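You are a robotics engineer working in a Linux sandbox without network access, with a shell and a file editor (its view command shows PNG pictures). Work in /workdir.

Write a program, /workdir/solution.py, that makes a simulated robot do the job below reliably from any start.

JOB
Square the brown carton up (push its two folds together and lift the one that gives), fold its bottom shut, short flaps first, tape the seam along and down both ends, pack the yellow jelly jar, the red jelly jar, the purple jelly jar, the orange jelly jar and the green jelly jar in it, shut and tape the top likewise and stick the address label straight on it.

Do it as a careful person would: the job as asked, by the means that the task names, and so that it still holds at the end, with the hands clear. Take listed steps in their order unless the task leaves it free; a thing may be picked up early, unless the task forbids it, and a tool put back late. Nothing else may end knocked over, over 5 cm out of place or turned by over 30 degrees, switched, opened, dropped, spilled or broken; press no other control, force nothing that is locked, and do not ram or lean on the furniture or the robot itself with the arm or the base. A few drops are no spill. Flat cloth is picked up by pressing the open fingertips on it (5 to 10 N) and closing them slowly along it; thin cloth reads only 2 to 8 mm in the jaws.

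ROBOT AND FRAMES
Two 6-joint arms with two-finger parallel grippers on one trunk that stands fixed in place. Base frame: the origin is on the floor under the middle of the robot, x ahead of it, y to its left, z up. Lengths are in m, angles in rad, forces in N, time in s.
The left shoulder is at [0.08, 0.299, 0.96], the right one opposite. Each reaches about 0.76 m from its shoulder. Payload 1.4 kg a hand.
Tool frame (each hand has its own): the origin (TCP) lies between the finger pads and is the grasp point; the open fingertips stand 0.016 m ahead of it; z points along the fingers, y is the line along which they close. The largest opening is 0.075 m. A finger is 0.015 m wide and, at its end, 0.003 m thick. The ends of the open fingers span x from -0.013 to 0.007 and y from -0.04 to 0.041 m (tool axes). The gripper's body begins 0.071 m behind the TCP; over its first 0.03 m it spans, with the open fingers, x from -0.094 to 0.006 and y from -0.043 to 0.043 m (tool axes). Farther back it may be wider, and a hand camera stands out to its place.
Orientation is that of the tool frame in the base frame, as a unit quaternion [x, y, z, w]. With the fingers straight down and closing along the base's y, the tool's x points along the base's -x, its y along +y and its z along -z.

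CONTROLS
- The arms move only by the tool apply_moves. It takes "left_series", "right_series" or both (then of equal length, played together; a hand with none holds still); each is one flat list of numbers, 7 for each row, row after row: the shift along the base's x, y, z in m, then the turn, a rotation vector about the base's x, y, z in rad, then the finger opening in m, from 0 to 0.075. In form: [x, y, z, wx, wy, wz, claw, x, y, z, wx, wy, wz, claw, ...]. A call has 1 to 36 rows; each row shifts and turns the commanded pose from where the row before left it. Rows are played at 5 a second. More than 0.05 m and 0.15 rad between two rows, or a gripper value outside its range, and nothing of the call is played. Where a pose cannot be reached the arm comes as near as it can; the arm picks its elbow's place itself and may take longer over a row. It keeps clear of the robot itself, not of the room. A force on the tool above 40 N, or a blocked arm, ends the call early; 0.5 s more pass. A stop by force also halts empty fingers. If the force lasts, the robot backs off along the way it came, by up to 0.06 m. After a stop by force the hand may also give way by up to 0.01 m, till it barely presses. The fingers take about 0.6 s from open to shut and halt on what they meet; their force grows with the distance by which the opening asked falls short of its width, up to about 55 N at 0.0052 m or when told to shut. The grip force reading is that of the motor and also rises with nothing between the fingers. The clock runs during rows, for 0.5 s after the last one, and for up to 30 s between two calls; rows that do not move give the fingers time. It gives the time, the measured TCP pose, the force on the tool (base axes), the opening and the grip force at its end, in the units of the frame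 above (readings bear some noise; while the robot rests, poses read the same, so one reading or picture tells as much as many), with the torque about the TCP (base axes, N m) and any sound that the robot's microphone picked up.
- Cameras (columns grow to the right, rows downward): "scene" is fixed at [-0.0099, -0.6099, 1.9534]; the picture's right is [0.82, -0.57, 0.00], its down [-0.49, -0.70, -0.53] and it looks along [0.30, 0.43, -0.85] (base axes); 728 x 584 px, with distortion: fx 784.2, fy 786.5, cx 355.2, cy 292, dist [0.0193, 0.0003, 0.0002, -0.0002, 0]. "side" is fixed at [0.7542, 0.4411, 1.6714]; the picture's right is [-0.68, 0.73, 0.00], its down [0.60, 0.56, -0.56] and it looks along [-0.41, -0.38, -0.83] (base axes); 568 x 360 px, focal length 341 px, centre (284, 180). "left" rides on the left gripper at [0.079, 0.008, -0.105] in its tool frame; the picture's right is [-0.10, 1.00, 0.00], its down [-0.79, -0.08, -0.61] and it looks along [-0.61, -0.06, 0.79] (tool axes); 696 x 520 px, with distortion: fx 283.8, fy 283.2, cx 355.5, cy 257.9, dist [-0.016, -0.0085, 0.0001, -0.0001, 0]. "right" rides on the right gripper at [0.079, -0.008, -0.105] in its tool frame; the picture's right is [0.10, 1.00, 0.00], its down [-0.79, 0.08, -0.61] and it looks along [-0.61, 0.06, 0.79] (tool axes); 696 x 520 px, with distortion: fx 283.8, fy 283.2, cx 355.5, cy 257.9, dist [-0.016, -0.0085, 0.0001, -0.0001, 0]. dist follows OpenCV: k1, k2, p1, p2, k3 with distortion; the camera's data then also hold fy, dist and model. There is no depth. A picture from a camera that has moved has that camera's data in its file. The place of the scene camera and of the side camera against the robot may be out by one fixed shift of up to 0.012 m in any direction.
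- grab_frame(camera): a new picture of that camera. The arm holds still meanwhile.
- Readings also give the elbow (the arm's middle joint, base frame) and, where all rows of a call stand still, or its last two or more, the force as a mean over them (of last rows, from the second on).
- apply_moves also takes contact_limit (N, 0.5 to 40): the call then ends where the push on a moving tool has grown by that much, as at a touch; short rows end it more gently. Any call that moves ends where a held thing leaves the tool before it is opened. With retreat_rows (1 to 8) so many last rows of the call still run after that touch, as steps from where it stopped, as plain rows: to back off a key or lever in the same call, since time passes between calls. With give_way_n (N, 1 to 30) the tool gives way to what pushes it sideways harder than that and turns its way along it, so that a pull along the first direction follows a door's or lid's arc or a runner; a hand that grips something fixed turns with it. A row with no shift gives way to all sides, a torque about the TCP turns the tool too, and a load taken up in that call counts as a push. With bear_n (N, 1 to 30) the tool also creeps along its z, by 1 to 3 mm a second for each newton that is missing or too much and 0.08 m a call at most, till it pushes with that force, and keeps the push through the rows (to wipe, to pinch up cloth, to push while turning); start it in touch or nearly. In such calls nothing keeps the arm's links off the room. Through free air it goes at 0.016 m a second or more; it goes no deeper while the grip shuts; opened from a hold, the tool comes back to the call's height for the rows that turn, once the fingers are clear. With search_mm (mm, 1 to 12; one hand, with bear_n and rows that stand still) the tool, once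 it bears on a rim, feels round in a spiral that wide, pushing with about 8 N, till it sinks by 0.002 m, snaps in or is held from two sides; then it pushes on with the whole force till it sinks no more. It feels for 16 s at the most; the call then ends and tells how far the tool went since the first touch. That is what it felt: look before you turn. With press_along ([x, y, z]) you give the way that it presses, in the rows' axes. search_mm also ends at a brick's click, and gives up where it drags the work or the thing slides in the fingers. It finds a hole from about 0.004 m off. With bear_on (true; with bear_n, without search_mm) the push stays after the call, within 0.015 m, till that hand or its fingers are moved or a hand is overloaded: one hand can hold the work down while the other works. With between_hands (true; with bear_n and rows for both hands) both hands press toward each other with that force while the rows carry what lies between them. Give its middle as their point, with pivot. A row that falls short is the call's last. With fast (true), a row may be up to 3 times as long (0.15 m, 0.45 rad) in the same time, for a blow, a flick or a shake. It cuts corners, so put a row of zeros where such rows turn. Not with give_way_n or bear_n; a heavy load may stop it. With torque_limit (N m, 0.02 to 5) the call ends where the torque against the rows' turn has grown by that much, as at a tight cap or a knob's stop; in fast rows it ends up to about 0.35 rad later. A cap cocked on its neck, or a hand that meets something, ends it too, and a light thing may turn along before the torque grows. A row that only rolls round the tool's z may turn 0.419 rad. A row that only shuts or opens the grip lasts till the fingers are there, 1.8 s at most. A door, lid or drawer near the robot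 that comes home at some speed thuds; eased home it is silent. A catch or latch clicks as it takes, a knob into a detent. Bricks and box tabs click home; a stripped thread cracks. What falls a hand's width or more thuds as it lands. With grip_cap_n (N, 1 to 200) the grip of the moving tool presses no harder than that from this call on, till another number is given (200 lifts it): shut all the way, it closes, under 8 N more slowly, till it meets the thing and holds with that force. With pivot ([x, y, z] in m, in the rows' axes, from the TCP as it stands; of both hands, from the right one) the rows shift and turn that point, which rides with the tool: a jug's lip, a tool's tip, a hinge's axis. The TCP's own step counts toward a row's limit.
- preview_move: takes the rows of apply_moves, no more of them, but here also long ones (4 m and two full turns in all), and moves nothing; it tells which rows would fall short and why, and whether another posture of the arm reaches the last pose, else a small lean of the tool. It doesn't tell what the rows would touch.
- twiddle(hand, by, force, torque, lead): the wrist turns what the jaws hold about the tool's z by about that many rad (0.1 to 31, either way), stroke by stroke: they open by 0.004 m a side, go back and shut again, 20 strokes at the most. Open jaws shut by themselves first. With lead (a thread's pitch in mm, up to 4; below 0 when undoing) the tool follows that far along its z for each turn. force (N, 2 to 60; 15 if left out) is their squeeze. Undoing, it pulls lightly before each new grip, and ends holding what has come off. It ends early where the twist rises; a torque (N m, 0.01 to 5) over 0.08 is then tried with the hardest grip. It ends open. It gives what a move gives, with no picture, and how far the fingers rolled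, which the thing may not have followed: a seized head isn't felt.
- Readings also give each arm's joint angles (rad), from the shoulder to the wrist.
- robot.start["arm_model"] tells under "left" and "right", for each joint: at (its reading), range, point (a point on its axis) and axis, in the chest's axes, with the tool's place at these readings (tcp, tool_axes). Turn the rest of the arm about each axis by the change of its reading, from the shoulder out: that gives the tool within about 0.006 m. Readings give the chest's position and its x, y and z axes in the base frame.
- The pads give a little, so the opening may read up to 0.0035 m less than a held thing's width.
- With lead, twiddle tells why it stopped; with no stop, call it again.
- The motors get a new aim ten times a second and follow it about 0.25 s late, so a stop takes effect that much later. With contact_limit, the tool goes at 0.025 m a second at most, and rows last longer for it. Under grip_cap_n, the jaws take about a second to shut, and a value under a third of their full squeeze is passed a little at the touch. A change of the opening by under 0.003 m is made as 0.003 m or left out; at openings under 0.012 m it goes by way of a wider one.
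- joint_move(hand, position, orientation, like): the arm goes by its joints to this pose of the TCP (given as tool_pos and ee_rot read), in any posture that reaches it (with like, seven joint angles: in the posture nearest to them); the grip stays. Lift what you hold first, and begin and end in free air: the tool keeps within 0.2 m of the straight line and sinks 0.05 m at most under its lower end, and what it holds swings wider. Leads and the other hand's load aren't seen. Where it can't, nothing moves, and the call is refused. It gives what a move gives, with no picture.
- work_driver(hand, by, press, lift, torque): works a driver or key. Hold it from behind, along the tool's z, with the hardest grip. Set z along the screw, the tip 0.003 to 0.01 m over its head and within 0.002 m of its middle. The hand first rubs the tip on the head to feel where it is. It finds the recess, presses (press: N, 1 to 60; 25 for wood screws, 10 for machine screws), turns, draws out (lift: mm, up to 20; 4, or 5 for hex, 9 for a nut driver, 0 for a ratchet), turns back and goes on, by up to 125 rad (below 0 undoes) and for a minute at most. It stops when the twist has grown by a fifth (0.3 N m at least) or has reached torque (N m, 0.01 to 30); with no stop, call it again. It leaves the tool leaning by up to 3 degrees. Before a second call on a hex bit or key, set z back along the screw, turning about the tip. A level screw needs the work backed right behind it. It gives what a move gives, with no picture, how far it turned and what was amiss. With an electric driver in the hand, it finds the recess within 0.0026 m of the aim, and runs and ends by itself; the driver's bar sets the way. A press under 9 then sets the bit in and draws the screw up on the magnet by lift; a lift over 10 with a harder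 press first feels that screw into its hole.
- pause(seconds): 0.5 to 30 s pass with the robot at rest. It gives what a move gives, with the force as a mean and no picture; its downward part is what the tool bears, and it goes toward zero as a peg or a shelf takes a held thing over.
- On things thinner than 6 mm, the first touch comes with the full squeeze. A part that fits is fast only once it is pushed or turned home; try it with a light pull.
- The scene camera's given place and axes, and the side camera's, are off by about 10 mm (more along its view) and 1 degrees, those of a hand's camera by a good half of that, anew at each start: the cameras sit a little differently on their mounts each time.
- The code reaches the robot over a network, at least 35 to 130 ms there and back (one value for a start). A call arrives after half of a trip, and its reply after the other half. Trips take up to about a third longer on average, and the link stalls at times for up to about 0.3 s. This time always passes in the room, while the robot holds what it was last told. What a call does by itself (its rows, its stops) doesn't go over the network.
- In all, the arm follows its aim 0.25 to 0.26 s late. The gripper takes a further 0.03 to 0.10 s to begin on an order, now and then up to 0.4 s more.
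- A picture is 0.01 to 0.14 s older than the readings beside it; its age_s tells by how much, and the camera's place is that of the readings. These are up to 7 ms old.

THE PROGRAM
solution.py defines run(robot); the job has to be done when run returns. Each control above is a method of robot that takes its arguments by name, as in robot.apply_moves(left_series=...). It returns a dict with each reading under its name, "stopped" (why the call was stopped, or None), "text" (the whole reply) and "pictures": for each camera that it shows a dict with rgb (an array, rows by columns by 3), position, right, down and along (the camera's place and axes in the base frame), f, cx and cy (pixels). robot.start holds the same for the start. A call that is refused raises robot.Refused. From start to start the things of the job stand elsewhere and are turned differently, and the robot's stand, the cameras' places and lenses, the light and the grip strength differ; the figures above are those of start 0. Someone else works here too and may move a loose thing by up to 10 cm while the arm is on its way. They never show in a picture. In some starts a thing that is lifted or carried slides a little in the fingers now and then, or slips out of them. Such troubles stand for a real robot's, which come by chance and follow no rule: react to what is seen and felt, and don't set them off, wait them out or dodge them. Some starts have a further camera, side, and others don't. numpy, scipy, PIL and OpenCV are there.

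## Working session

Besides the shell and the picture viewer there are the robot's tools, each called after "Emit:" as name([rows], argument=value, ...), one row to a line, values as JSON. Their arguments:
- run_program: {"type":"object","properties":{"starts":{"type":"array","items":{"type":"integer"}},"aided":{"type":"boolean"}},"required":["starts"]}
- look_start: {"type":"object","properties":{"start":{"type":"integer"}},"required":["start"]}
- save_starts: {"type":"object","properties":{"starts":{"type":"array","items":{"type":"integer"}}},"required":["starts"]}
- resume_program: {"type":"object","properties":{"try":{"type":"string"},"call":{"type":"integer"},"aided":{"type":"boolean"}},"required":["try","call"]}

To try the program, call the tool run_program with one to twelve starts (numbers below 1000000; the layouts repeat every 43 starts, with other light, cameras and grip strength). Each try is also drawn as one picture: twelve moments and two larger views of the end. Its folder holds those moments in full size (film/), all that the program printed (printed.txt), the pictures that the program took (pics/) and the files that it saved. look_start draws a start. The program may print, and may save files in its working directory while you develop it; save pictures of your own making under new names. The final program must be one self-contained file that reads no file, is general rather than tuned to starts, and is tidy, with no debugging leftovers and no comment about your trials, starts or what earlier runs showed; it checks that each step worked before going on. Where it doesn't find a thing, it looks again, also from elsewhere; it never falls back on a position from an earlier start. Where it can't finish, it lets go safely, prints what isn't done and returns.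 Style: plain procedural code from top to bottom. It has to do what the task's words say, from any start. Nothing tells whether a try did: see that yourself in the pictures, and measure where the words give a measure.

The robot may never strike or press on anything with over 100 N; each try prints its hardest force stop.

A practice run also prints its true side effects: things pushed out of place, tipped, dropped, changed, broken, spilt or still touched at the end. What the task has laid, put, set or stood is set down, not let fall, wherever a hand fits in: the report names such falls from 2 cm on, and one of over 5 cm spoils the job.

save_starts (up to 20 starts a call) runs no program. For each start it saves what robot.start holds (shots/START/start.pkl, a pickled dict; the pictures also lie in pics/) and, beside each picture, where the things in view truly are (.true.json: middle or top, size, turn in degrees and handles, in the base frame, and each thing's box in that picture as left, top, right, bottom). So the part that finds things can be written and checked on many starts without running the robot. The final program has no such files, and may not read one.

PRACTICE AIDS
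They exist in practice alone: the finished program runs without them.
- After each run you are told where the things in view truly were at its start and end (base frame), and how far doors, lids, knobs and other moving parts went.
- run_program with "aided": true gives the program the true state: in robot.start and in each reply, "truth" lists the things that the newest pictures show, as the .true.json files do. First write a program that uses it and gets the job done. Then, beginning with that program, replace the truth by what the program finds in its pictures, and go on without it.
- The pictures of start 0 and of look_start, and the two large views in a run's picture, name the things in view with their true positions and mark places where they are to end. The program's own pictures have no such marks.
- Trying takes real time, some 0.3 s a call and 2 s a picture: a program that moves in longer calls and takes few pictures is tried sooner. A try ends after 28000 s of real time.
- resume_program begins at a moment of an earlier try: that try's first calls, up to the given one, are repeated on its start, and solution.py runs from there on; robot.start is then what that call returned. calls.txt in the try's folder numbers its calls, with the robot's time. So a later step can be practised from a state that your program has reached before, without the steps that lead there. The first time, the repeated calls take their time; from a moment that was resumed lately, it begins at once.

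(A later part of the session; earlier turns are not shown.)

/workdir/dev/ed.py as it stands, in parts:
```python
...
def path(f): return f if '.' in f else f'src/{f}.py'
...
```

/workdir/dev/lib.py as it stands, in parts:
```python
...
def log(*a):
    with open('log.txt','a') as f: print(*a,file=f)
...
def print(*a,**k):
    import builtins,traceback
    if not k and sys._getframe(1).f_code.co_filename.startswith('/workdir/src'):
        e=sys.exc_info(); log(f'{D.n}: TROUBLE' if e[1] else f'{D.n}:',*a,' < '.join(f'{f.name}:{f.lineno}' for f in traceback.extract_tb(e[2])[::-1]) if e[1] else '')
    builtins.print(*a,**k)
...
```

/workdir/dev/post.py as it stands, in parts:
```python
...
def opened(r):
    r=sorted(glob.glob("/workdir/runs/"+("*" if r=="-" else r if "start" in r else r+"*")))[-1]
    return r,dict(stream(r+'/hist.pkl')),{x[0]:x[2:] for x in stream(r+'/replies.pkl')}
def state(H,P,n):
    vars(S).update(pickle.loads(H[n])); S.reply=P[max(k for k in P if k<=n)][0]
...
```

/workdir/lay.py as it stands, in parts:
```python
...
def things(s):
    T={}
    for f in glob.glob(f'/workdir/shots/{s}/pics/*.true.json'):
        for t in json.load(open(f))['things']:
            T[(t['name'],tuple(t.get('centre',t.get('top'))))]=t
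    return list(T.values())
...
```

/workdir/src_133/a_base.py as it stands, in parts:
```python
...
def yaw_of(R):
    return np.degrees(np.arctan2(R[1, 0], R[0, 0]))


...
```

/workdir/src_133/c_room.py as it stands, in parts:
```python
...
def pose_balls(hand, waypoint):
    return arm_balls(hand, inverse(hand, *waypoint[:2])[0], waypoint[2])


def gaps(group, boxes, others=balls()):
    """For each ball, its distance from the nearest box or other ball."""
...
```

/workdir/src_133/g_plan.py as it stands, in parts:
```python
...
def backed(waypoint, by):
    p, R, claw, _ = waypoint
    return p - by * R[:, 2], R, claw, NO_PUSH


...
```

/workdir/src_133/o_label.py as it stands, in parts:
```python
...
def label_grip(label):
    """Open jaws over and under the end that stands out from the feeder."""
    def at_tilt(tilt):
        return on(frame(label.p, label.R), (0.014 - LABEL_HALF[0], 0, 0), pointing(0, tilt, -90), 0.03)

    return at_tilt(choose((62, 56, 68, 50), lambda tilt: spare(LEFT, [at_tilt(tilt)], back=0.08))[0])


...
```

```bash
cd /workdir; sed -n 860,925p runs/133_start87/log.txt | cut -c1-260; ls runs/133_start87/ runs/133_start87/my | head -30; ls runs/133_start87/my | tail -50 | tr '\n' ' '
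```

```text
runs/133_start87/:
calls.txt
film
film.png
hist.pkl
log.txt
my
printed.txt
replies.pkl
solution.py

runs/133_start87/my:
003_left.jpg
003_left.pkl
004_right.jpg
004_right.pkl
007_left.jpg
007_left.pkl
008_right.jpg
008_right.pkl
011_left.jpg
011_left.pkl
012_right.jpg
012_right.pkl
015_left.jpg
015_left.pkl
016_right.jpg
016_right.pkl
019_left.jpg
019_left.pkl
920_scene.jpg 920_scene.pkl 929_left.jpg 929_left.pkl 930_right.jpg 930_right.pkl 931_scene.jpg 931_scene.pkl 931_track.pkl 932_left.jpg 932_left.pkl 933_right.jpg 933_right.pkl 934_scene.jpg 934_scene.pkl 934_track.pkl 938_left.jpg 938_left.pkl 939_scene.jpg 939_scene.pkl 956_left.jpg 956_left.pkl 957_right.jpg 957_right.pkl 958_scene.jpg 958_scene.pkl 967_left.jpg 967_left.pkl 968_right.jpg 968_right.pkl 969_scene.jpg 969_scene.pkl 969_track.pkl 970_left.jpg 970_left.pkl 971_right.jpg 971_right.pkl 972_scene.jpg 972_scene.pkl 972_track.pkl 976_left.jpg 976_left.pkl 977_scene.jpg 977_scene.pkl 994_left.jpg 994_left.pkl 995_right.jpg 995_right.pkl 996_scene.jpg 996_scene.pkl 
```

```bash
cd /workdir; grep -n "STEP 10" runs/133_start87/log.txt; awk '/STEP 10/{f=1} f' runs/133_start87/log.txt | head -70 | cut -c1-240; ls runs/133_start87/my/*.jpg | awk -F/ '{print $NF}' | sort -n | awk -F_ '$1>820 && $1<960' | tr '\n' ' '; cat z.sh
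```

```text
206:838: STEP 10 sticking the label on 1247 1637
838: STEP 10 sticking the label on 1247 1637
842: see 0.62 (0.421,0.022) t0 y-117 s91 [90 90 90 90] | err[0 -1 2] y-0.2 s-0 t90 bt90 ft90 lb90 lt90 rt90 rw88
850: see 0.64 (0.482,-0.034) t-0 y-157 s91 [90 90 90 90] | err[1 0 2] y0.3 s-0 t90 bt90 fb90 ft90 lt90 rt90 rw88
858: see 0.61 (0.487,-0.045) t-0 y-165 s91 [90 90 90 90] | err[2 -1 2] y-0.7 s-0 t90 bt90 fb90 ft90 lt90 rt90 rw88
863: address label 1.08 0.72
863: thing address label [-1 0 0]
882: TROUBLE stick label: the label stayed on the feeder take_label:47 < stick_label:150 < persist:61
893: see 0.62 (0.489,-0.045) t-0 y-164 s92 [90 90 90 90] | err[0 -1 2] y0.3 s0 t90 bt90 fb90 ft90 lt90 rt90 rw88
896: see 0.61 (0.489,-0.045) t-0 y-164 s92 [90 90 90 90] | err[-1 -1 2] y0.2 s0 t90 bt90 fb90 ft90 lt90 rt90 rw88
901: address label 1.06 0.69
901: thing address label [-1 0 0]
920: TROUBLE stick label: the label stayed on the feeder take_label:47 < stick_label:150 < persist:61
931: see 0.61 (0.488,-0.045) t-0 y-165 s92 [90 90 90 90] | err[1 -1 2] y-0.9 s0 t90 bt90 fb90 ft90 lt90 rt90 rw88
934: see 0.62 (0.487,-0.045) t-0 y-165 s92 [90 90 90 90] | err[1 -1 2] y-1.2 s0 t90 bt90 fb90 ft90 lt90 rt90 rw88
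939: address label 1.08 0.7
939: thing address label [0 0 0]
958: TROUBLE stick label: the label stayed on the feeder take_label:47 < stick_label:150 < persist:61
969: see 0.62 (0.490,-0.046) t-0 y-164 s92 [90 90 90 90] | err[-1 0 2] y0.2 s0 t90 bt90 fb90 ft90 lt90 rt90 rw88
972: see 0.60 (0.488,-0.045) t-0 y-165 s92 [90 90 90 90] | err[0 -1 2] y-0.6 s0 t90 bt90 fb90 ft90 lt90 rt90 rw88
977: address label 1.07 0.7
977: thing address label [-1 0 0]
996: TROUBLE stick label: the label stayed on the feeder take_label:47 < stick_label:150 < persist:61
1007: see 0.63 (0.489,-0.045) t-0 y-164 s92 [90 90 90 90] | err[-1 0 2] y-0.1 s0 t90 bt90 fb90 ft90 lt90 rt90 rw88
1010: see 0.61 (0.489,-0.045) t-0 y-165 s92 [90 90 90 90] | err[0 -1 2] y-0.6 s0 t90 bt90 fb90 ft90 lt90 rt90 rw88
1015: address label 1.07 0.69
1015: thing address label [0 0 0]
1034: TROUBLE stick label: the label stayed on the feeder take_label:47 < stick_label:150 < persist:61
1045: see 0.62 (0.489,-0.045) t-0 y-165 s92 [90 90 90 90] | err[0 -1 2] y-0.8 s0 t90 bt90 fb90 ft90 lt90 rt90 rw88
1048: see 0.62 (0.488,-0.045) t-0 y-165 s92 [90 90 90 90] | err[0 -1 2] y-1.2 s0 t90 bt90 fb90 ft90 lt90 rt90 rw88
1053: address label 1.04 0.68
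1053: thing address label [-1 -1 0]
1072: TROUBLE stick label: the label stayed on the feeder take_label:47 < stick_label:150 < persist:61
1083: see 0.62 (0.490,-0.046) t-0 y-164 s92 [90 90 90 90] | err[0 0 2] y0.0 s0 t90 bt90 fb90 ft90 lt90 rt90 rw88
1086: see 0.62 (0.490,-0.045) t-0 y-164 s92 [90 90 90 90] | err[0 0 2] y0.0 s0 t90 bt90 fb90 ft90 lt90 rt90 rw88
1091: address label 1.06 0.69
1091: thing address label [-1 0 0]
1110: TROUBLE stick label: the label stayed on the feeder take_label:47 < stick_label:150 < persist:61
FAIL Trouble('a step failed again and again') persist:65 < job:126 < run:5 < run:133
end 1117 1582
828_left.jpg 829_right.jpg 830_scene.jpg 833_left.jpg 837_right.jpg 840_left.jpg 841_right.jpg 842_scene.jpg 848_left.jpg 849_right.jpg 850_scene.jpg 856_left.jpg 857_right.jpg 858_scene.jpg 862_left.jpg 863_scene.jpg 880_left.jpg 881_right.jpg 882_scene.jpg 891_left.jpg 892_right.jpg 893_scene.jpg 894_left.jpg 895_right.jpg 896_scene.jpg 900_left.jpg 901_scene.jpg 918_left.jpg 919_right.jpg 920_scene.jpg 929_left.jpg 930_right.jpg 931_scene.jpg 932_left.jpg 933_right.jpg 934_scene.jpg 938_left.jpg 939_scene.jpg 956_left.jpg 957_right.jpg 958_scene.jpg #!/bin/bash
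# z.sh scale file:l,t,r,b ...   (files in newest run's my/, or run/file)
R=$(ls -d /workdir/runs/* | sort -V | tail -1); python3 - $R "$@" <<'P'
import sys,glob
from PIL import Image,ImageDraw
R=sys.argv[1]; sc=float(sys.argv[2]); ims=[]
for a in sys.argv[3:]:
    f,_,b=a.partition(':')
    fs=sorted(glob.glob('/workdir/runs/'+f.split('/')[0]+'*/my/'+f.split('/')[1]+'*.jpg') if '/' in f else glob.glob(R+'/my/'+f+'*.jpg'))
    for f in fs:
        im=Image.open(f)
        if b: im=im.crop(tuple(map(int,b.split(','))))
        im=im.resize((int(im.width*sc),int(im.height*sc)),Image.LANCZOS); ImageDraw.Draw(im).text((2,2),f.split('/')[-1],fill='yellow'); ims.append(im)
x=y=h=0; pos=[]
for im in ims:
    if x and x+im.width>1500: x=0; y+=h; h=0
    pos.append((x,y)); x+=im.width; h=max(h,im.height)
o=Image.new('RGB',(max(p[0]+i.width for p,i in zip(pos,ims)),y+h))
for p,im in zip(pos,ims): o.paste(im,p)
o.save('/workdir/v/m.png')
P
```

```bash
cd /workdir; ./z.sh 1 133_start87/862 133_start87/863 133_start87/880 133_start87/882; sed -n '858,884p' runs/133_start87/calls.txt | cut -c1-200; cat dev/post.py
```

```text
858 1280.3 s grab_frame
859 1282.9 s apply_moves
860 1286.5 s apply_moves
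861 1287.5 s pause
862 1287.6 s grab_frame
863 1287.7 s grab_frame
864 1289.8 s apply_moves
865 1290.8 s apply_moves
866 1291.8 s apply_moves
867 1292.8 s apply_moves
868 1293.8 s apply_moves
869 1294.8 s apply_moves
870 1296.2 s apply_moves
871 1297.1 s apply_moves
872 1298.1 s apply_moves
873 1299.1 s apply_moves
874 1300.1 s apply_moves
875 1301.1 s apply_moves
876 1302.4 s apply_moves
877 1307.0 s apply_moves
878 1308.8 s apply_moves
879 1309.9 s pause
880 1309.9 s grab_frame
881 1310.0 s grab_frame
882 1310.1 s grab_frame
883 1311.1 s apply_moves
884 1312.5 s apply_moves
"post.py RUN(e.g. 105_start17 or - for newest) from to : tips in the carton's frame (mm), miss from aim, forces, truth per call"
import sys; sys.path.insert(0,'/workdir/dev')
from lib import *
def stream(f):
    f=open(f,'rb')
    try:
        while 1: yield pickle.load(f)
    except EOFError: pass
def opened(r):
    r=sorted(glob.glob("/workdir/runs/"+("*" if r=="-" else r if "start" in r else r+"*")))[-1]
    return r,dict(stream(r+'/hist.pkl')),{x[0]:x[2:] for x in stream(r+'/replies.pkl')}
def state(H,P,n):
    vars(S).update(pickle.loads(H[n])); S.reply=P[max(k for k in P if k<=n)][0]
if __name__=='__main__':
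    r,H,P=opened(sys.argv[1]); last={}
    for n in range(int(sys.argv[2]),int(sys.argv[3])+1):
        if n not in P or n not in H: continue
        state(H,P,n); o=f"{n} {P[n][1] if len(P[n])>1 else ''} "; b=ground(S.box) if S.box.stance == LYING and not os.environ.get('B') else S.box
        for h in HANDS:
            p,R=where(h); t=tip_in(b,h); a=(S.aim[h][0]+S.aim[h][1]@TIP-b.middle)@b.axes
            if h not in last or np.linalg.norm(p-last[h])>0.0007: o+=f"{h[0].upper()}{(t*1e3).round().astype(int)} e{((t-a)*1e3).round().astype(int)} r{np.degrees(np.linalg.norm(rotvec(R@S.aim[h][1].T))):.0f} F{(force(h)@b.axes).round().astype(int)} o{opening(h)*1e3:.0f} "
            last[h]=p
        print(' '.join((o+'| '+terr(S.box)+' '+tsum()+(' STOP' if S.reply['stopped'] else '')+' '+str(S.reply.get('heard',''))).split()).replace('[ ','['))
```

View /workdir/v/m.png

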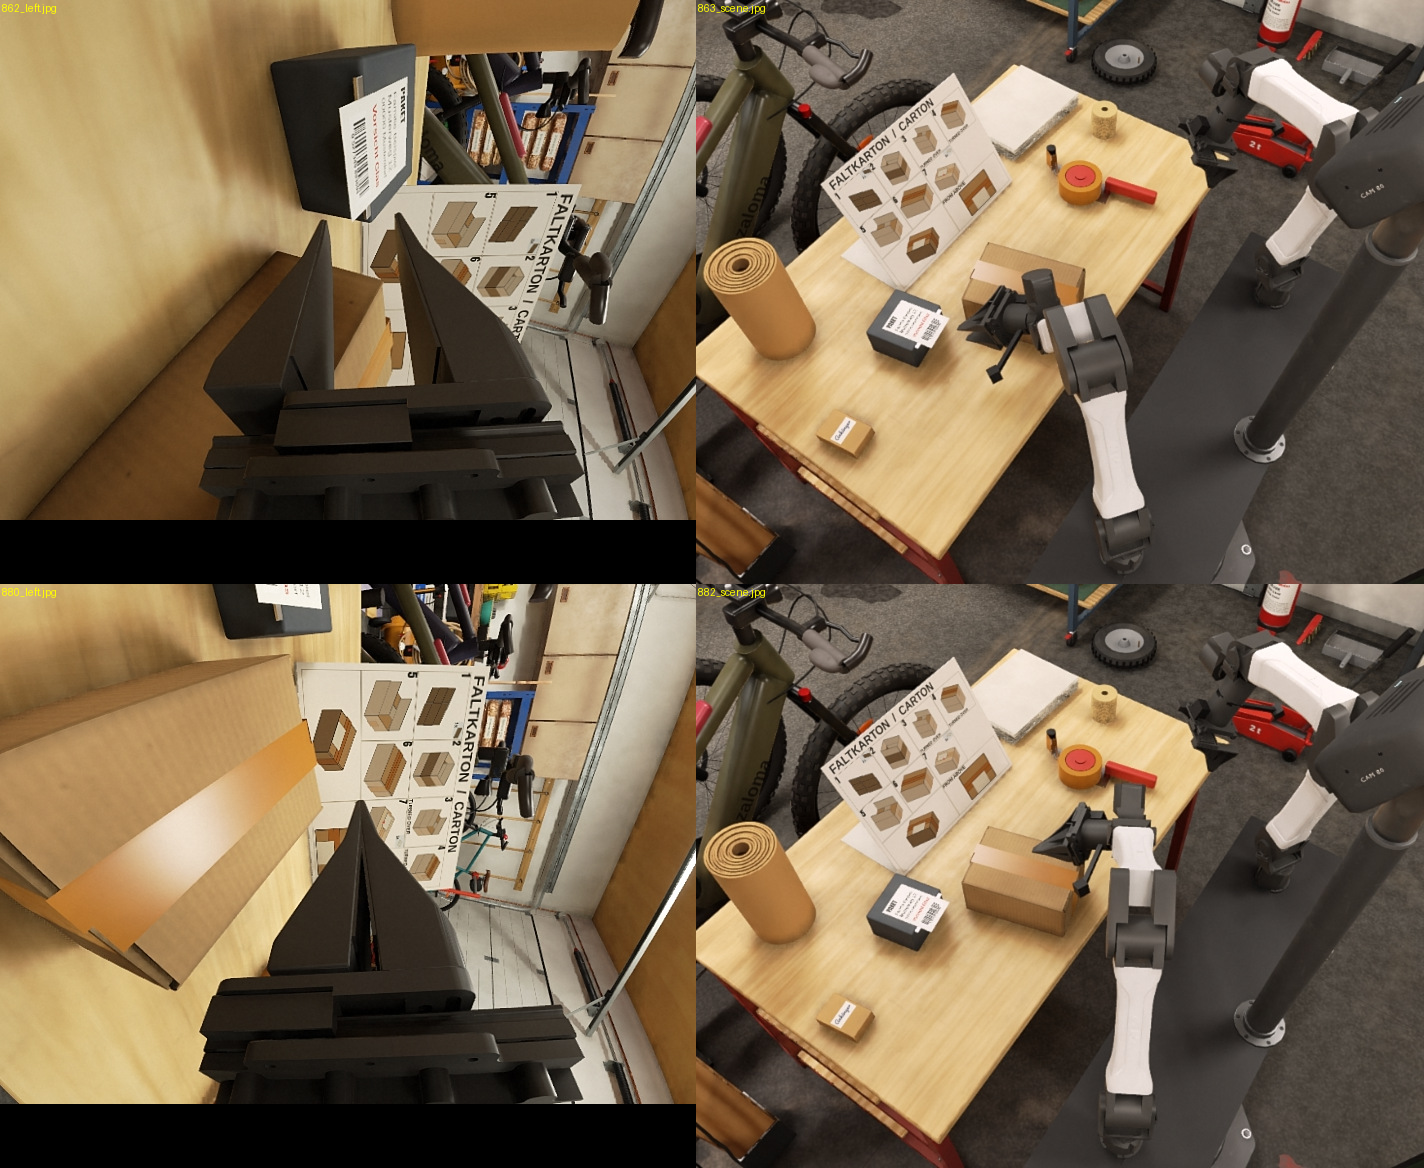

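```bash
cd /workdir; python3 dev/post.py 133_start87 859 878 | cut -c1-150; cat > /tmp/t.py <<'E'
import sys; sys.path.insert(0,'/workdir/dev')
from post import *
for run in ['133_start87','133_start86','133_start88','133_start89','133_start105','133_start109','133_start120','133_start121','133_start124','133_start126']:
    r,H,P=opened(run)
    import re
    n=[int(l.split(':')[0]) for l in open(r+'/log.txt') if 'thing address label' in l][0]
    state(H,P,n+1)
    lab=S.things[LABEL]; g=label_grip(lab)
    print(run,lab.p.round(3),round(yaw_of(lab.R)),'box',S.box.middle.round(3),round(S.box.yaw),'gap',(gaps(pose_balls(LEFT,g),S.box.boxes).min()*1000).round(), (gaps(pose_balls(LEFT,backed(g,0.08)),S.box.boxes).min()*1000).round())
E
python3 /tmp/t.py; cat src/l_tape.py src/m_turn.py
```

```text
859 travel L[111 -359 151] e[0 3 0] r0 F[0 0 1] o75 R[287 285 149] e[-1 -1 -2] r0 F[-1 -2 -1] o75 | err[2 -1 2] y-0.7 s-0 t90 bb90 bt90 ft90 rt90 rw88
860 travel L[-72 -157 10] e[-2 1 4] r1 F[-1 1 2] o31 | err[2 -1 2] y-0.7 s-0 t90 bb90 bt90 ft90 lb90 lt90
864 take_label L[-114 -140 3] e[-5 14 32] r6 F[5 -4 8] o30 | err[1 -2 2] y-0.7 s-0 t90 bb90 bt90 ft90 lb90 lt90
865 settle L[-114 -140 1] e[-6 14 30] r6 F[5 -2 12] o30 | err[1 -2 2] y-0.7 s-0 t90 bb90 bt90 ft90 lb90 lt90
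866 settle L[-114 -139 -1] e[-5 15 28] r7 F[5 -1 14] o30 | err[1 -2 2] y-0.7 s-0 t90 bb90 bt90 ft90 lb90 lt90
867 settle L[-114 -139 -2] e[-5 14 27] r7 F[7 -2 14] o30 | err[1 -2 2] y-0.7 s-0 t90 bb90 bt90 ft90 lb90 lt90
868 settle | err[1 -2 2] y-0.7 s-0 t90 bb90 bt90 ft90 lb90 lt90
869 settle | err[1 -2 2] y-0.7 s-0 t90 bb90 bt90 ft90 lb90 lt90
870 take_label L[-142 -137 0] e[-3 15 29] r5 F[8 -1 14] o30 | err[1 -2 2] y-0.7 s-0 t90 bb90 bt90 ft90 lb90 lt90
871 settle L[-142 -136 0] e[-4 16 29] r5 F[9 -2 14] o30 | err[1 -2 2] y-0.7 s-0 t90 bb90 bt90 ft90 lb90 lt90
872 settle L[-144 -137 0] e[-5 15 29] r6 F[6 -1 15] o30 | err[1 -2 2] y-0.7 s-0 t90 bb90 bt90 ft90 lb90 lt90
873 settle | err[1 -2 2] y-0.7 s-0 t90 bb90 bt90 ft90 lb90 lt90
874 settle | err[1 -2 2] y-0.7 s-0 t90 bb90 bt90 ft90 lb90 lt90
875 settle | err[1 -2 2] y-0.7 s-0 t90 bb90 bt90 ft90 lb90 lt90
876 close L[-142 -139 -8] e[-4 13 22] r5 F[7 -2 13] o0 | err[1 -2 2] y-0.7 s-0 t90 bb90 bt90 ft90 lb90 lt90
877 take_label L[-79 -180 42] e[9 -25 -44] r10 F[0 1 -1] o0 | err[1 -2 2] y-0.7 s-0 t90 bb90 bt90 ft90 lt90 rt90
878 travel L[27 -28 112] e[1 -1 2] r0 F[-1 -7 -1] o0 | err[1 -2 2] y-0.7 s-0 t90 bb90 bt90 ft90 lt90 rt90 rw88
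133_start87 [0.622 0.147 0.81 ] 12 box [ 0.487 -0.045  0.839] -165 gap -20.0 -5.0
133_start86 [0.531 0.304 0.81 ] 2 box [ 0.48  -0.031  0.84 ] -157 gap 152.0 184.0
133_start88 [0.595 0.294 0.805] -1 box [ 0.481 -0.032  0.836] -157 gap 126.0 162.0
133_start89 [0.58  0.262 0.81 ] 1 box [ 0.494 -0.059  0.839] -159 gap 133.0 164.0
133_start105 [0.531 0.216 0.81 ] 2 box [ 0.519 -0.071  0.84 ] -159 gap 126.0 156.0


# ---------------------------------------------------------------- taping

GUN_GRIPS = {RIGHT: (vec(-0.196, 0.0335, 0.003), pointing(0, 30)), LEFT: (vec(-0.239, 0.0335, 0.005), tool_axes(rot_y(rad(10)) @ EZ, EX))}
HANDOVER_AXES = rot_z(rad(46)) @ rot_y(rad(20)) @ rot_x(rad(89))
HANDOVER = vec(0.32, 0.14, 1.182) - HANDOVER_AXES @ (-0.22, 0.0335, 0), HANDOVER_AXES
ROLLER, LEG, TAPE_FORCE, DROOP = 0.012, 0.042, 5.5, 1.0
TOP, HOLDING_FORCE, STEADYING = CARD + ROLLER, 11, pointing(180, 40)
END, LEAN = {RIGHT: 1.0, LEFT: -1.0}, {RIGHT: 28, LEFT: 23}
END_VIEW = {RIGHT: (0.13, 0.01, 0.07, pointing(185, 30)), LEFT: (-0.14, 0.02, 0.06, pointing(60, 35))}


def gun_grip(hand, p, R, claw):
    return p + R @ GUN_GRIPS[hand][0], R @ GUN_GRIPS[hand][1], claw, NO_PUSH


def holds_gun(hand):
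    return holds(hand, 0.015, 0.03)


def check_gun(hand):
    if not holds_gun(hand):
        raise Trouble(f"the {hand} hand has no hold of the tape gun")


def hold_gun(hand, p, R, droop=0.0):
    """The pads turn the handle flush with them; held level, the gun then droops between them."""
    place, axes = where(hand)
    gripped = (place - p) @ R * (1, 0, 1) + HANDLE[0] * EY
    R = turn(np.cross(R[:, 1], axes[:, 1] * np.sign(R[:, 1] @ axes[:, 1]))) @ R @ rot_y(rad(droop))
    hold(hand, GUN, place - R @ gripped, R)


def see_gun(hand):
    """Learns from the other cameras' last pictures how the gun has settled in the hand."""
    def settled(x):
        Q = R @ rot_y(rad(x[0])) @ R.T
        return place + Q @ (p - place) + R @ x[1:], Q @ R

    (p, R), place, S.held[hand] = held_pose(hand), where(hand)[0], balls()
    views = [look(view["hand"], view) for view in S.views if view["hand"] != hand]
    fits = [fit_edges(views, lambda x: thing_outline(GUN, *settled(x)), [a, 0, 0, 0], [3, 0.004, 0.002, 0.002]) for a in range(-9, 10, 3)]
    x, score = max(fits, key=lambda fit: fit[1] - 0.0003 * fit[0][0] ** 2)
    note("gun", round(score, 2), x * (1, 1000, 1000, 1000), herr(GUN, p, R), herr(GUN, *settled(x)))
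    hold(hand, GUN, *settled(x * (score > 0.45)))


def take_gun():
    goal = approach(RIGHT, GUN, lambda gun: gun_grip(RIGHT, gun.p, gun.R, 0.055), 0.06)
    gun = S.things[GUN]
    move(RIGHT, backed(goal, 0.04), goal, speed=0.06)
    settle(RIGHT)
    close(RIGHT)
    check_gun(RIGHT)
    hold_gun(RIGHT, gun.p, gun.R, DROOP)
    S.gun_place = S.gun_place or gun
    move(RIGHT, bring(RIGHT, gun.p + 0.02 * EZ, gun.R), bring(RIGHT, gun.p + 0.09 * EZ, gun.R), speed=0.1)
    check_gun(RIGHT)


def put_gun_back():
    if S.grip[LEFT]:
        hand_over(LEFT)
        rest(LEFT)
    if not S.grip[RIGHT]:
        return
    p, R = S.gun_place.p, S.gun_place.R
    hold_gun(RIGHT, *held_pose(RIGHT), 2 * DROOP)
    travel(RIGHT, bring(RIGHT, p + 0.07 * EZ, R))
    set_down(RIGHT, p, R, 0.05)
    move(RIGHT, backed(S.aim[RIGHT], 0.07), speed=0.1)


def hand_over(giver):
    taker, (p, R) = OTHER[giver], HANDOVER
    travel(giver, bring(giver, p - 0.015 * EZ, R))
    move(giver, bring(giver, p, R))
    check_gun(giver)
    travel(taker, backed(gun_grip(taker, p, R, 0.06), 0.07))
    move(taker, gun_grip(taker, *held_pose(giver), 0.06), speed=0.08)
    settle(taker)
    close(taker)
    check_gun(taker)
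    hold_gun(taker, *held_pose(giver))
    unhold(giver)
    let_go = pose(giver, claw=0.06)
    move_both({taker: [S.aim[taker]] * 6 + [pose(taker, S.aim[taker][0] + 0.012 * EZ)],
               giver: [S.aim[giver]] * 2 + [let_go] * 3 + [backed(let_go, 0.08)]}, speed=0.1)
    check_gun(taker)


def gun_on_seam(hand, along, z, w=0.0, lean=0):
    """The roller on the seam, at this distance from the middle toward the hand's end; the handle leans back by lean more than usual."""
    out, a = END[hand] * EX, rad(LEAN[hand] + lean)
    ahead = -(out * np.sin(a) + EZ * np.cos(a))
    axes = np.column_stack([ahead, np.cross(np.cross(out, EZ), ahead), np.cross(out, EZ)])
    return S.box.middle + S.box.axes @ (along * out + (0, w, z)), S.box.axes @ axes


def roller(hand, along, z, w=0.0, push=(0, 0), lean=0):
    return bring(hand, *gun_on_seam(hand, along, z, w, lean), S.box.axes @ (push[0] * END[hand], 0, push[1]))


def roll(hand, *path, speed=0.04):
    """Rolls while the other hand keeps the carton from sliding."""
    move_both(braced(hand, path), speed)
    check_gun(hand)
    note("roll", ((held_pose(hand)[0] - S.box.middle) @ S.box.axes * 1000).round(), herr(GUN, *held_pose(hand)), terr(S.box), S.reply.get("heard", ""))


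def tape_end_wall(hand):
    """Lays tape up the end wall; tells the roller's place across the seam at which tape was heard coming off, or None."""
    wall = HALF_LENGTH + CARD + ROLLER
    for w in (0, -0.007, 0.007):
        move(hand, roller(hand, wall + 0.012, -LEG, w), speed=0.06)
        settle(hand, within=0.001, most=4)
        S.heard = ""
        roll(hand, roller(hand, wall - 0.006, -LEG, w), speed=0.03)
        roll(hand, *[roller(hand, wall, z, w, (-TAPE_FORCE, 0)) for z in (-LEG, -LEG + 0.012)], speed=0.02)
        if "rip" in S.heard:
            roll(hand, *[roller(hand, wall, z, w, (-f, 0)) for z, f in ((-0.014, TAPE_FORCE), (-0.006, 3), (-0.003, 0))], speed=0.025)
            return w
        roll(hand, roller(hand, wall + 0.012, -LEG + 0.012, w))
    return None


def run_along(hand, w, *places):
    """Presses tape on the seam up to each of the places, steering against the roller's drift."""
    for along in places:
        p, R = S.aim[hand][:2]
        drift = np.clip((held_pose(hand)[0] - p - R @ S.grip[hand].p) @ S.box.axes[:, 1], -0.015, 0.015)
        roll(hand, roller(hand, along, TOP - 0.003, w - 0.7 * drift, (0, -TAPE_FORCE), 3), speed=0.03)


def lay_strip(hand, stop, make_way=None):
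    """Up the end wall, over the edge and along the seam to stop, where lifting the gun back cuts the tape; tells if it was laid in one piece."""
    w = tape_end_wall(hand)
    if w is None:
        return False
    roll(hand, *[roller(hand, *place, w) for place in ((0.128, 0.012), (0.116, 0.029), (0.094, 0.029))], speed=0.05)
    settle(hand, most=3)
    roll(hand, roller(hand, 0.094, TOP - 0.008, w), speed=0.05)
    run_along(hand, w / 2, 0.094, 0.076)
    if make_way:
        make_way()
    torn, S.heard = "snap" in S.heard, ""
    run_along(hand, w / 2, *np.linspace(0.076, stop, 4)[1:])
    laid, torn = "rip" in S.heard, torn or "snap" in S.heard
    S.tape_holds |= laid
    roll(hand, roller(hand, stop, TOP - 0.003, w / 2, (0, -2), 12), roller(hand, stop, TOP + 0.015, w / 2, lean=16), speed=0.03)
    roll(hand, roller(hand, stop + 0.02, 0.06, lean=14), roller(hand, stop + 0.05, 0.12, lean=12), speed=0.08)
    return laid and not torn


def hover(hand):
    travel(hand, roller(hand, 0.16, 0.0))
    move(hand, roller(hand, 0.15, -LEG), speed=0.1)


def steady(u):
    """The right hand's open fingertips, on both sides of the seam, keep the carton in place."""
    move(RIGHT, at(u, 0, 0.014, STEADYING, 0.04), at(u, 0, 0.001, STEADYING, 0.04), speed=0.06)
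    push_with(RIGHT, -HOLDING_FORCE * EZ)


def lift_off(hand, by=0.06):
    ease(hand)
    shift(hand, by * EZ, speed=0.08)


def push_carton(hand, place, inward, R, claw, middle, yaw):
    """The fingertips push the shut carton at a place on a wall, and keep to it on the way to the new pose."""
    def pusher(share, off, up=0.0, press=0):
        base = frame(*blend(start, (middle, rot_z(rad(yaw))), share))
        return on(base, place - (0.004 + off) * inward + up * EZ, R, claw, press * inward)

    start = S.box.middle, S.box.axes
    travel(hand, pusher(0, 0.02, 0.04))
    move(hand, pusher(0, 0.012), pusher(0, 0), *[pusher(share, 0, 0, 2) for share in np.linspace(0.15, 1, 6)], speed=0.04)
    move(hand, pusher(1, 0.015), pusher(1, 0.02, 0.08), speed=0.08)
    expect(x=middle[0], y=middle[1], yaw=yaw)
    rest(hand)
    see_carton(0.012, 6)


def push_back(hand, place, inward, R, slack):
    """Pushes the carton straight toward the working place if it lies more than slack short of it."""
    way = S.box.axes @ inward
    short = (WORKING_PLACES[0][:2] - S.box.middle[:2]) @ way[:2]
    if short > slack and S.box.stance == STANDING and S.box.yaw > -135:
        note("back", hand, short)
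        push_carton(hand, place, inward, R, 0.06, S.box.middle + (short - 0.01) * way, S.box.yaw)


def push_away():
    push_back(LEFT, vec(0, -HALF_WIDTH - CARD, -0.055), EY, pointing(90, 40), 0.025)


def push_to_the_left():
    push_back(RIGHT, vec(HALF_LENGTH + CARD, 0, -0.04), -EX, STEADYING, 0.04)


def make_room():
    """Pushes the carton to the right if the feeder leaves the gun no room at its left end."""
    for _ in range(2):
        if room_for(placed(GUN_NOSE, *gun_on_seam(LEFT, 0.15, -LEG))) < 0.01 and S.box.middle[1] > -0.05:
            note("room")
            rest(RIGHT)
            push_carton(LEFT, vec(-HALF_LENGTH - CARD, -0.055, -0.018), EX, ACROSS_FLAT, 0.0, S.box.middle + (0.005, -0.055, 0), S.box.yaw)


def tape_right_half():
    """The left hand holds the flaps down meanwhile."""
    take_gun()
    for _ in range(2):
        hover(RIGHT)
        see_carton(0.003, 1)
        see_gun(RIGHT)
        if lay_strip(RIGHT, 0.012):
            return
    raise Trouble("the tape was not laid in one piece")


def tape_left_half():
    """The left hand lays a strip from its end till it overlaps the first one; the right hand keeps the carton in place."""
    def make_way():
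        lift_off(RIGHT, 0.014)
        steady(0.088)

    if not S.grip[LEFT]:
        make_room()
        if not S.grip[RIGHT]:
            take_gun()
        hand_over(RIGHT)
    for _ in range(2):
        hover(LEFT)
        travel(RIGHT, at(0.025, 0, 0.05, STEADYING, 0.04))
        see_carton(0.005, 2)
        see_gun(LEFT)
        steady(0.025)
        whole = lay_strip(LEFT, -0.048, make_way)
        lift_off(RIGHT)
        if whole:
            return
    raise Trouble("the tape was not laid in one piece")


def look_from(hand, u, w, z, R):
    travel(hand, at(u, w, z, R, WIDE))
    view = look(hand)
    rest(hand)
    return view


def tape_missing(hand):
    """Whether a place on this hand's half of the seam, or on its end wall, has neither more colour nor more gloss than the card beside it."""
    places = [(u, CARD + 0.001) for u in np.arange(0, 0.101, 0.02)] + [(HALF_LENGTH + CARD + 0.002, -z) for z in (0.012, 0.03)]
    slant = 1 / np.tan(rad(S.box.skew))
    points = np.array([[(END[hand] * u + slant * w, w, z) for w in (-0.045, -0.01, 0.01, 0.045)] for u, z in places]) @ S.box.axes.T + S.box.middle
    most = np.full(len(places), np.nan)
    for view in [look_from(hand, *END_VIEW[hand]), *S.views]:
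        pixels, shown = project(view, points)
        shown &= ~hidden(points.reshape(-1, 3), view["place"], S.box.boxes).reshape(shown.shape)
        colours = sample(view["smooth"], pixels) + 1
        vivid, bright = (x[:, 1:3].mean(1) - x[:, ::3].mean(1) for x in (1 - colours.min(2) / colours.max(2), np.log(colours.max(2))))
        clear = shown.all(1) & (np.linalg.norm(pixels[:, 0] - pixels[:, 3], axis=1) > 25)
        most = np.fmax(most, np.where(clear, abs(vivid) + bright.clip(0), np.nan))
    note("tape", hand, (most * 100).round())
    return (most < 0.06).any()


# ---------------------------------------------------------------- turning the carton over

SQUEEZE, PIVOT = 7, vec(0, -0.04, -0.005)


def squeezing(centre, yaw, pitch=0.0, gap=0.0, press=0.0):
    """Both hands' fingertips on the end walls of a carton that is placed like this, near the wall that is to come on top."""
    waypoints = {}
    for hand, lean, aslant, spin in ((LEFT, 60 + pitch / 8, 34, 30), (RIGHT, 42 + pitch / 3, 40, 300)):
        out, along = END[hand] * EX, vec(0, np.sin(rad(lean)), -np.cos(rad(lean)))
        R = tool_axes(along * np.cos(rad(aslant)) - out * np.sin(rad(aslant)), -out) @ rot_z(rad(spin))
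        base = frame(centre, rot_z(rad(yaw)) @ rot_x(-rad(pitch)))
        waypoints[hand] = on(base, out * (HALF_LENGTH + CARD + 0.003 + gap) + PIVOT, R, 0.0, -press * out)
    return waypoints


def tip_over():
    """Lifts the carton between both hands and lays it down with its open end toward the robot; its own weight turns it that way too."""
    def tipped(pitch, share, height):
        depth = (WALL / 2 + FLAP) * np.cos(rad(pitch)) + (HALF_WIDTH + CARD) * np.sin(rad(pitch))
        place = vec(*(centre + share * (goal - centre))[:2], S.table + depth + height)
        return squeezing(place, yaw + share * (-90 - yaw), pitch, 0, SQUEEZE)

    for hand, waypoint in squeezing(body(S.box) + 0.03 * EZ, S.box.yaw, 0, 0.04).items():
        travel(hand, waypoint)
    see_carton(0.005, 2)
    centre, yaw = body(S.box), S.box.yaw
    together(squeezing(centre, yaw, 0, 0.02), speed=0.1)
    settle(*HANDS)
    together(squeezing(centre, yaw), *[squeezing(centre, yaw, 0, 0, SQUEEZE)] * 2, speed=0.04)
    goal = vec(0.435, 0, S.table + HALF_WIDTH + CARD)
    together(tipped(0, 0, 0.008), tipped(15, 0.2, 0.012), tipped(30, 0.5, 0.012), tipped(45, 0.8, 0.012), tipped(60, 1, 0.012),
             tipped(75, 1, 0.012), tipped(90, 1, 0.01), tipped(90, 1, -0.002), speed=0.05)
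    together(*[squeezing(goal + up * EZ, -90, 90, gap) for up, gap in ((0, 0), (0, 0.02), (0.05, 0.04))], speed=0.05)
    S.box = carton(goal[0] - WALL / 2, goal[1], S.table, -90, 90, [0] * 4, LYING, 90)
    rest(*HANDS)
    see_carton(0.012, 6)Traceback (most recent call last):
  File "/tmp/t.py", line 8, in <module>
    lab=S.things[LABEL]; g=label_grip(lab)
        ~~~~~~~~^^^^^^^
KeyError: 'address label'
```

```bash
cd /workdir; grep -n STEP runs/133_start115/log.txt; awk '/STEP 9/{f=1} f' runs/133_start115/log.txt | head -50 | cut -c1-220
```

```text
2:0: STEP 0 finding the things 0 0
5:40: STEP 1 squaring the carton up 62 183
28:137: STEP 2 shutting and taping the bottom 204 332
96:424: STEP 3 turning the carton over 628 859
105:468: STEP 4 packing the yellow jar 704 949
115:503: STEP 5 packing the red jar 747 986
125:535: STEP 6 packing the purple jar 789 1029
133:558: STEP 7 packing the orange jar 820 1063
141:584: STEP 8 packing the green jar 858 1103
155:632: STEP 9 shutting and taping the top 927 1162
632: STEP 9 shutting and taping the top 927 1162
632: draw
645: see 0.58 (0.405,-0.007) t0 y-114 s91 [-2 0 0 2] | err[1 -1 3] y0.1 s0 t90 fb90 rb90 rw89
650: see 0.46 (0.404,-0.007) t0 y-114 s91 [-2 0 0 2] | err[0 -2 3] y0.4 s0 t90 fb90 rw89
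655: fold 0 [-52.3 35.9 -14.8] fb90 lb90 lt104
661: see 0.50 (0.404,-0.008) t0 y-114 s91 [50 -1 1 2] | err[1 0 3] y0.5 s0 t90 fb90 lt52 rw89
673: see 0.51 (0.405,-0.006) t-0 y-114 s91 [52 1 -7 3] | err[-1 -1 3] y0.1 s0 t90 bb90 bt-7 ft3 lt52 rw89
678: TROUBLE shut and tape: a flap did not fold fold:64 < fold_right_flap:173 < fold_short_flaps:88 < fold_shut:98 < shut_and_tape:113 < persist:61
690: see 0.60 (0.414,0.048) t0 y-113 s91 [60 1 -1 3] | err[0 -1 3] y-0.0 s-0 t90 ft3 lb90 lt52 rw89
690: draw
705: see 0.57 (0.399,-0.001) t0 y-114 s92 [53 2 -2 6] | err[0 1 3] y-0.5 s1 t90 fb90 ft3 lt52 rb90 rw89
710: see 0.48 (0.399,-0.001) t0 y-114 s92 [53 2 -2 6] | err[1 1 3] y-0.4 s1 t90 fb90 ft3 lb90 lt52 rw89
715: fold 0 [-53.7 36.8 -14.2] fb90 ft3 lb90 lt102
721: see 0.52 (0.398,-0.002) t0 y-113 s91 [53 1 -1 5] | err[1 0 3] y-0.1 s-0 t90 fb90 ft3 lt54 rw89
733: see 0.50 (0.399,-0.000) t-0 y-113 s91 [52 3 -7 3] | err[-1 0 3] y-0.2 s0 t90 bb90 bt-9 ft3 lt54 rw89
738: TROUBLE shut and tape: a flap did not fold fold:64 < fold_right_flap:173 < fold_short_flaps:88 < fold_shut:98 < shut_and_tape:113 < persist:61
750: see 0.54 (0.411,0.056) t0 y-112 s91 [65 22 -1 3] | err[0 -1 3] y0.4 s-0 t90 ft3 lb90 lt54 rw89
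750: draw
760: see 0.57 (0.400,-0.004) t0 y-114 s92 [55 24 -1 2] | err[-1 -1 3] y-0.3 s1 t90 fb90 ft3 lt54 rb90 rw89
765: see 0.46 (0.399,-0.003) t0 y-114 s92 [55 24 -1 2] | err[-1 -1 3] y-0.7 s1 t90 fb90 ft3 lb90 lt54 rw89
770: fold 0 [-53.8 37.2 -12.6] fb90 ft3 lb90 lt102
776: see 0.51 (0.399,-0.004) t0 y-114 s91 [54 24 0 2] | err[0 -1 3] y-0.3 s1 t90 fb90 ft3 lt55 rw89
788: see 0.52 (0.401,-0.003) t-0 y-114 s91 [55 24 -7 2] | err[-1 0 3] y-0.6 s0 t90 bb90 bt-8 ft3 lt55 rw89
793: TROUBLE shut and tape: a flap did not fold fold:64 < fold_right_flap:173 < fold_short_flaps:88 < fold_shut:98 < shut_and_tape:113 < persist:61
805: see 0.59 (0.401,-0.005) t-0 y-114 s92 [84 24 -2 3] | err[1 0 3] y-0.5 s1 t90 ft3 lt55 rb90 rw89
813: see 0.47 (0.400,-0.004) t0 y-114 s92 [84 24 -2 3] | err[0 -1 3] y-0.8 s1 t90 fb90 ft3 lb90 lt55 rw89
818: fold 0 [-53.8 36.9 -15.2] fb90 ft3 lb90 lt104
824: see 0.52 (0.399,-0.005) t0 y-114 s91 [55 24 -1 4] | err[1 -1 3] y-0.5 s0 t90 fb90 ft3 lt57 rw89
836: see 0.49 (0.401,-0.003) t-0 y-114 s91 [57 24 -4 3] | err[-1 -1 3] y-0.6 s0 t90 bb90 bt-9 ft4 lt57 rw89
841: TROUBLE shut and tape: a flap did not fold fold:64 < fold_right_flap:173 < fold_short_flaps:88 < fold_shut:98 < shut_and_tape:113 < persist:61
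853: see 0.59 (0.401,-0.005) t-0 y-114 s92 [85 23 -2 3] | err[1 0 3] y-0.9 s1 t90 ft4 lt57 rb90 rw89
862: see 0.47 (0.400,-0.005) t0 y-114 s92 [85 23 -2 3] | err[0 -1 3] y-0.9 s1 t90 fb90 ft4 lb90 lt57 rw89
867: fold 0 [-54.7 36. -15. ] fb90 ft4 lb90 lt103
873: see 0.52 (0.400,-0.005) t0 y-114 s91 [61 24 -1 3] | err[1 -1 3] y-0.4 s0 t90 fb90 ft4 lt62 rw89
884: see 0.51 (0.401,-0.003) t0 y-114 s91 [62 24 -7 3] | err[-2 -1 3] y-0.8 s0 t90 bb90 bt-9 ft4 lt62 rw89
889: TROUBLE shut and tape: a flap did not fold fold:64 < fold_right_flap:173 < fold_short_flaps:88 < fold_shut:98 < shut_and_tape:113 < persist:61
901: see 0.63 (0.402,-0.007) t-0 y-115 s93 [85 -1 -3 5] | err[2 2 3] y-0.4 s2 t90 ft4 lt61 rb90 rw89
910: see 0.48 (0.399,-0.003) t0 y-114 s93 [85 -1 -3 5] | err[0 -2 3] y0.2 s2 t90 fb90 ft4 lb90 lt61 rw89
915: fold 0 [-54.4 35.2 -16.4] fb90 ft5 lb90 lt105
921: see 0.54 (0.400,-0.005) t0 y-114 s91 [65 -1 0 5] | err[1 -1 3] y0.3 s0 t90 fb90 ft5 lt66 rb90 rw89
933: see 0.53 (0.401,-0.005) t0 y-114 s91 [66 1 -8 5] | err[1 0 3] y0.2 s0 t90 bb90 bt-9 ft5 lt66 rw89
938: TROUBLE shut and tape: a flap did not fold fold:64 < fold_right_flap:173 < fold_short_flaps:88 < fold_shut:98 < shut_and_tape:113 < persist:61
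950: see 0.59 (0.413,0.050) t0 y-113 s91 [81 0 0 4] | err[-1 -1 3] y0.3 s-0 t90 ft5 lb90 lt66 rw89
950: draw
964: see 0.60 (0.400,-0.004) t0 y-114 s92 [90 1 -2 4] | err[1 1 3] y-0.3 s1 t90 fb90 ft4 lt61 rb90 rw89
969: see 0.47 (0.400,-0.003) t0 y-114 s92 [90 1 -2 4] | err[-1 0 3] y-0.4 s1 t90 fb90 ft4 lb90 lt61 rw89
974: fold 0 [-54.3 36.7 -16.8] fb90 ft4 lb90 lt106
980: see 0.53 (0.399,-0.005) t0 y-113 s91 [61 2 0 4] | err[1 0 3] y0.1 s0 t90 fb90 ft4 lt63 rw89
991: see 0.54 (0.400,-0.003) t0 y-114 s91 [64 2 -7 4] | err[-2 0 3] y-0.4 s0 t90 bb90 bt-8 ft4 lt63 rw89
996: TROUBLE shut and tape: a flap did not fold fold:64 < fold_right_flap:173 < fold_short_flaps:88 < fold_shut:98 < shut_and_tape:113 < persist:61
```

```bash
cd /workdir; python3 dev/post.py 133_start115 662 690 | cut -c1-200; ./z.sh 0.7 133_start115/671 133_start115/672 133_start115/673 133_start115/688 133_start115/689 133_start115/690
```

```text
663 travel L[-50 -83 100] e[-2 3 0] r1 F[-3 -4 -1] o40 R[14 74 48] e[1 2 0] r0 F[-2 1 0] o3 | err[1 0 3] y0.5 s0 t90 fb90 lt52 rw89
664 pinch_flap L[-48 -77 52] e[1 3 2] r1 F[1 0 2] o40 | err[1 0 3] y0.5 s0 t90 fb90 lt52 rw89
665 settle L[-48 -79 48] e[1 0 -2] r0 F[2 4 1] o40 | err[1 0 3] y0.5 s0 t90 fb90 lt52 rw89
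666 close L[-48 -83 47] e[0 -3 -3] r1 F[1 0 1] o3 | err[1 0 3] y0.5 s0 t90 bt-7 fb90 lt52 rw89
667 ease R[14 75 48] e[1 2 0] r0 F[1 0 0] o2 | err[1 0 3] y0.5 s0 t90 bt-7 fb90 lt52 rw89
668 let_go_of_fl | err[1 0 3] y0.5 s0 t90 bt-7 fb90 ft3 lt52 rw89
669 let_go_of_fl R[57 73 97] e[-1 0 -5] r1 F[-1 0 -2] o20 | err[1 0 3] y0.5 s0 t90 bb90 bt-7 ft3 lt52 rw89
674 travel R[138 -38 59] e[-1 1 0] r0 F[0 -1 -3] o0 | err[-1 -1 3] y0.1 s0 t90 bb90 bt-7 ft3 lt52 rw89
675 fold R[114 -39 58] e[2 0 -1] r0 F[3 -1 1] o0 | err[-1 -1 3] y0.1 s0 t90 bt-7 ft3 lt52 rb90 rt2 rw89
676 fold L[-58 -88 47] e[-12 -9 -3] r3 F[-12 -1 0] o3 R[94 -34 57] e[7 5 2] r1 F[19 1 6] o0 | err[20 2 3] y-3.9 s0 t90 bt-7 ft3 lt52 rb90 rt2 rw89
677 fold L[-80 -92 48] e[-33 -12 -2] r7 F[-13 0 -1] o3 R[70 -29 55] e[5 10 15] r3 F[20 -2 11] o0 | err[47 3 3] y-6.9 s0 t90 bt-7 ft3 lt52 rb90 rt2 rw89
678 fold L[-80 -92 48] e[-34 -12 -2] r7 F[-9 3 -1] o3 R[78 -51 -7] e[26 -12 -24] r8 F[15 -2 9] o0 | err[45 4 2] y-5.9 s0 t90 bb90 bt-7 lt52 rb90 rw89
679 ease L[-80 -92 47] e[-34 -12 -3] r8 F[-10 -2 -2] o3 | err[44 4 2] y-5.9 s0 t90 bb90 bt-7 lt52 rb90 rw89
680 back_off L[-50 -81 49] e[-4 -1 -2] r1 F[-2 -1 -1] o18 R[75 -52 -7] e[24 -13 -24] r8 F[8 -1 5] o0 | err[46 5 3] y-5.9 s0 t90 bb90 ft3 lt52 rb90 rw89
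681 back_off L[-50 -81 108] e[-5 4 -2] r1 F[1 2 0] o18 | err[47 4 3] y-5.9 s0 t90 bb90 ft3 lt52 rb90 rw89
682 ease L[-49 -81 109] e[-4 4 -1] r1 F[-1 0 0] o18 R[64 -43 4] e[12 -4 -13] r4 F[4 0 1] o0 | err[54 12 3] y-0.9 s0 t90 bb90 ft3 lt52 rb90 rw89
683 back_off | err[54 13 3] y-0.9 s0 t90 bb90 ft3 lt52 rb90 rt2 rw89
684 back_off R[52 -37 132] e[1 2 -4] r1 F[-1 0 -1] o15 | err[54 13 3] y-0.9 s0 t90 bb90 ft3 lt52 rw89
685 travel L[-209 -221 151] e[0 5 0] r1 F[1 1 0] o75 R[52 -37 132] e[1 2 -3] r1 F[0 0 -1] o15 | err[54 13 3] y-0.9 s0 t90 bb90 ft3 lt52 rb90 rw89
686 travel L[-209 -221 151] e[0 4 1] r1 F[-1 1 0] o75 R[292 -1 149] e[-3 -1 -2] r1 F[-2 0 -1] o75 | err[54 13 3] y-0.9 s0 t90 ft3 lb90 lt52 rw89
```

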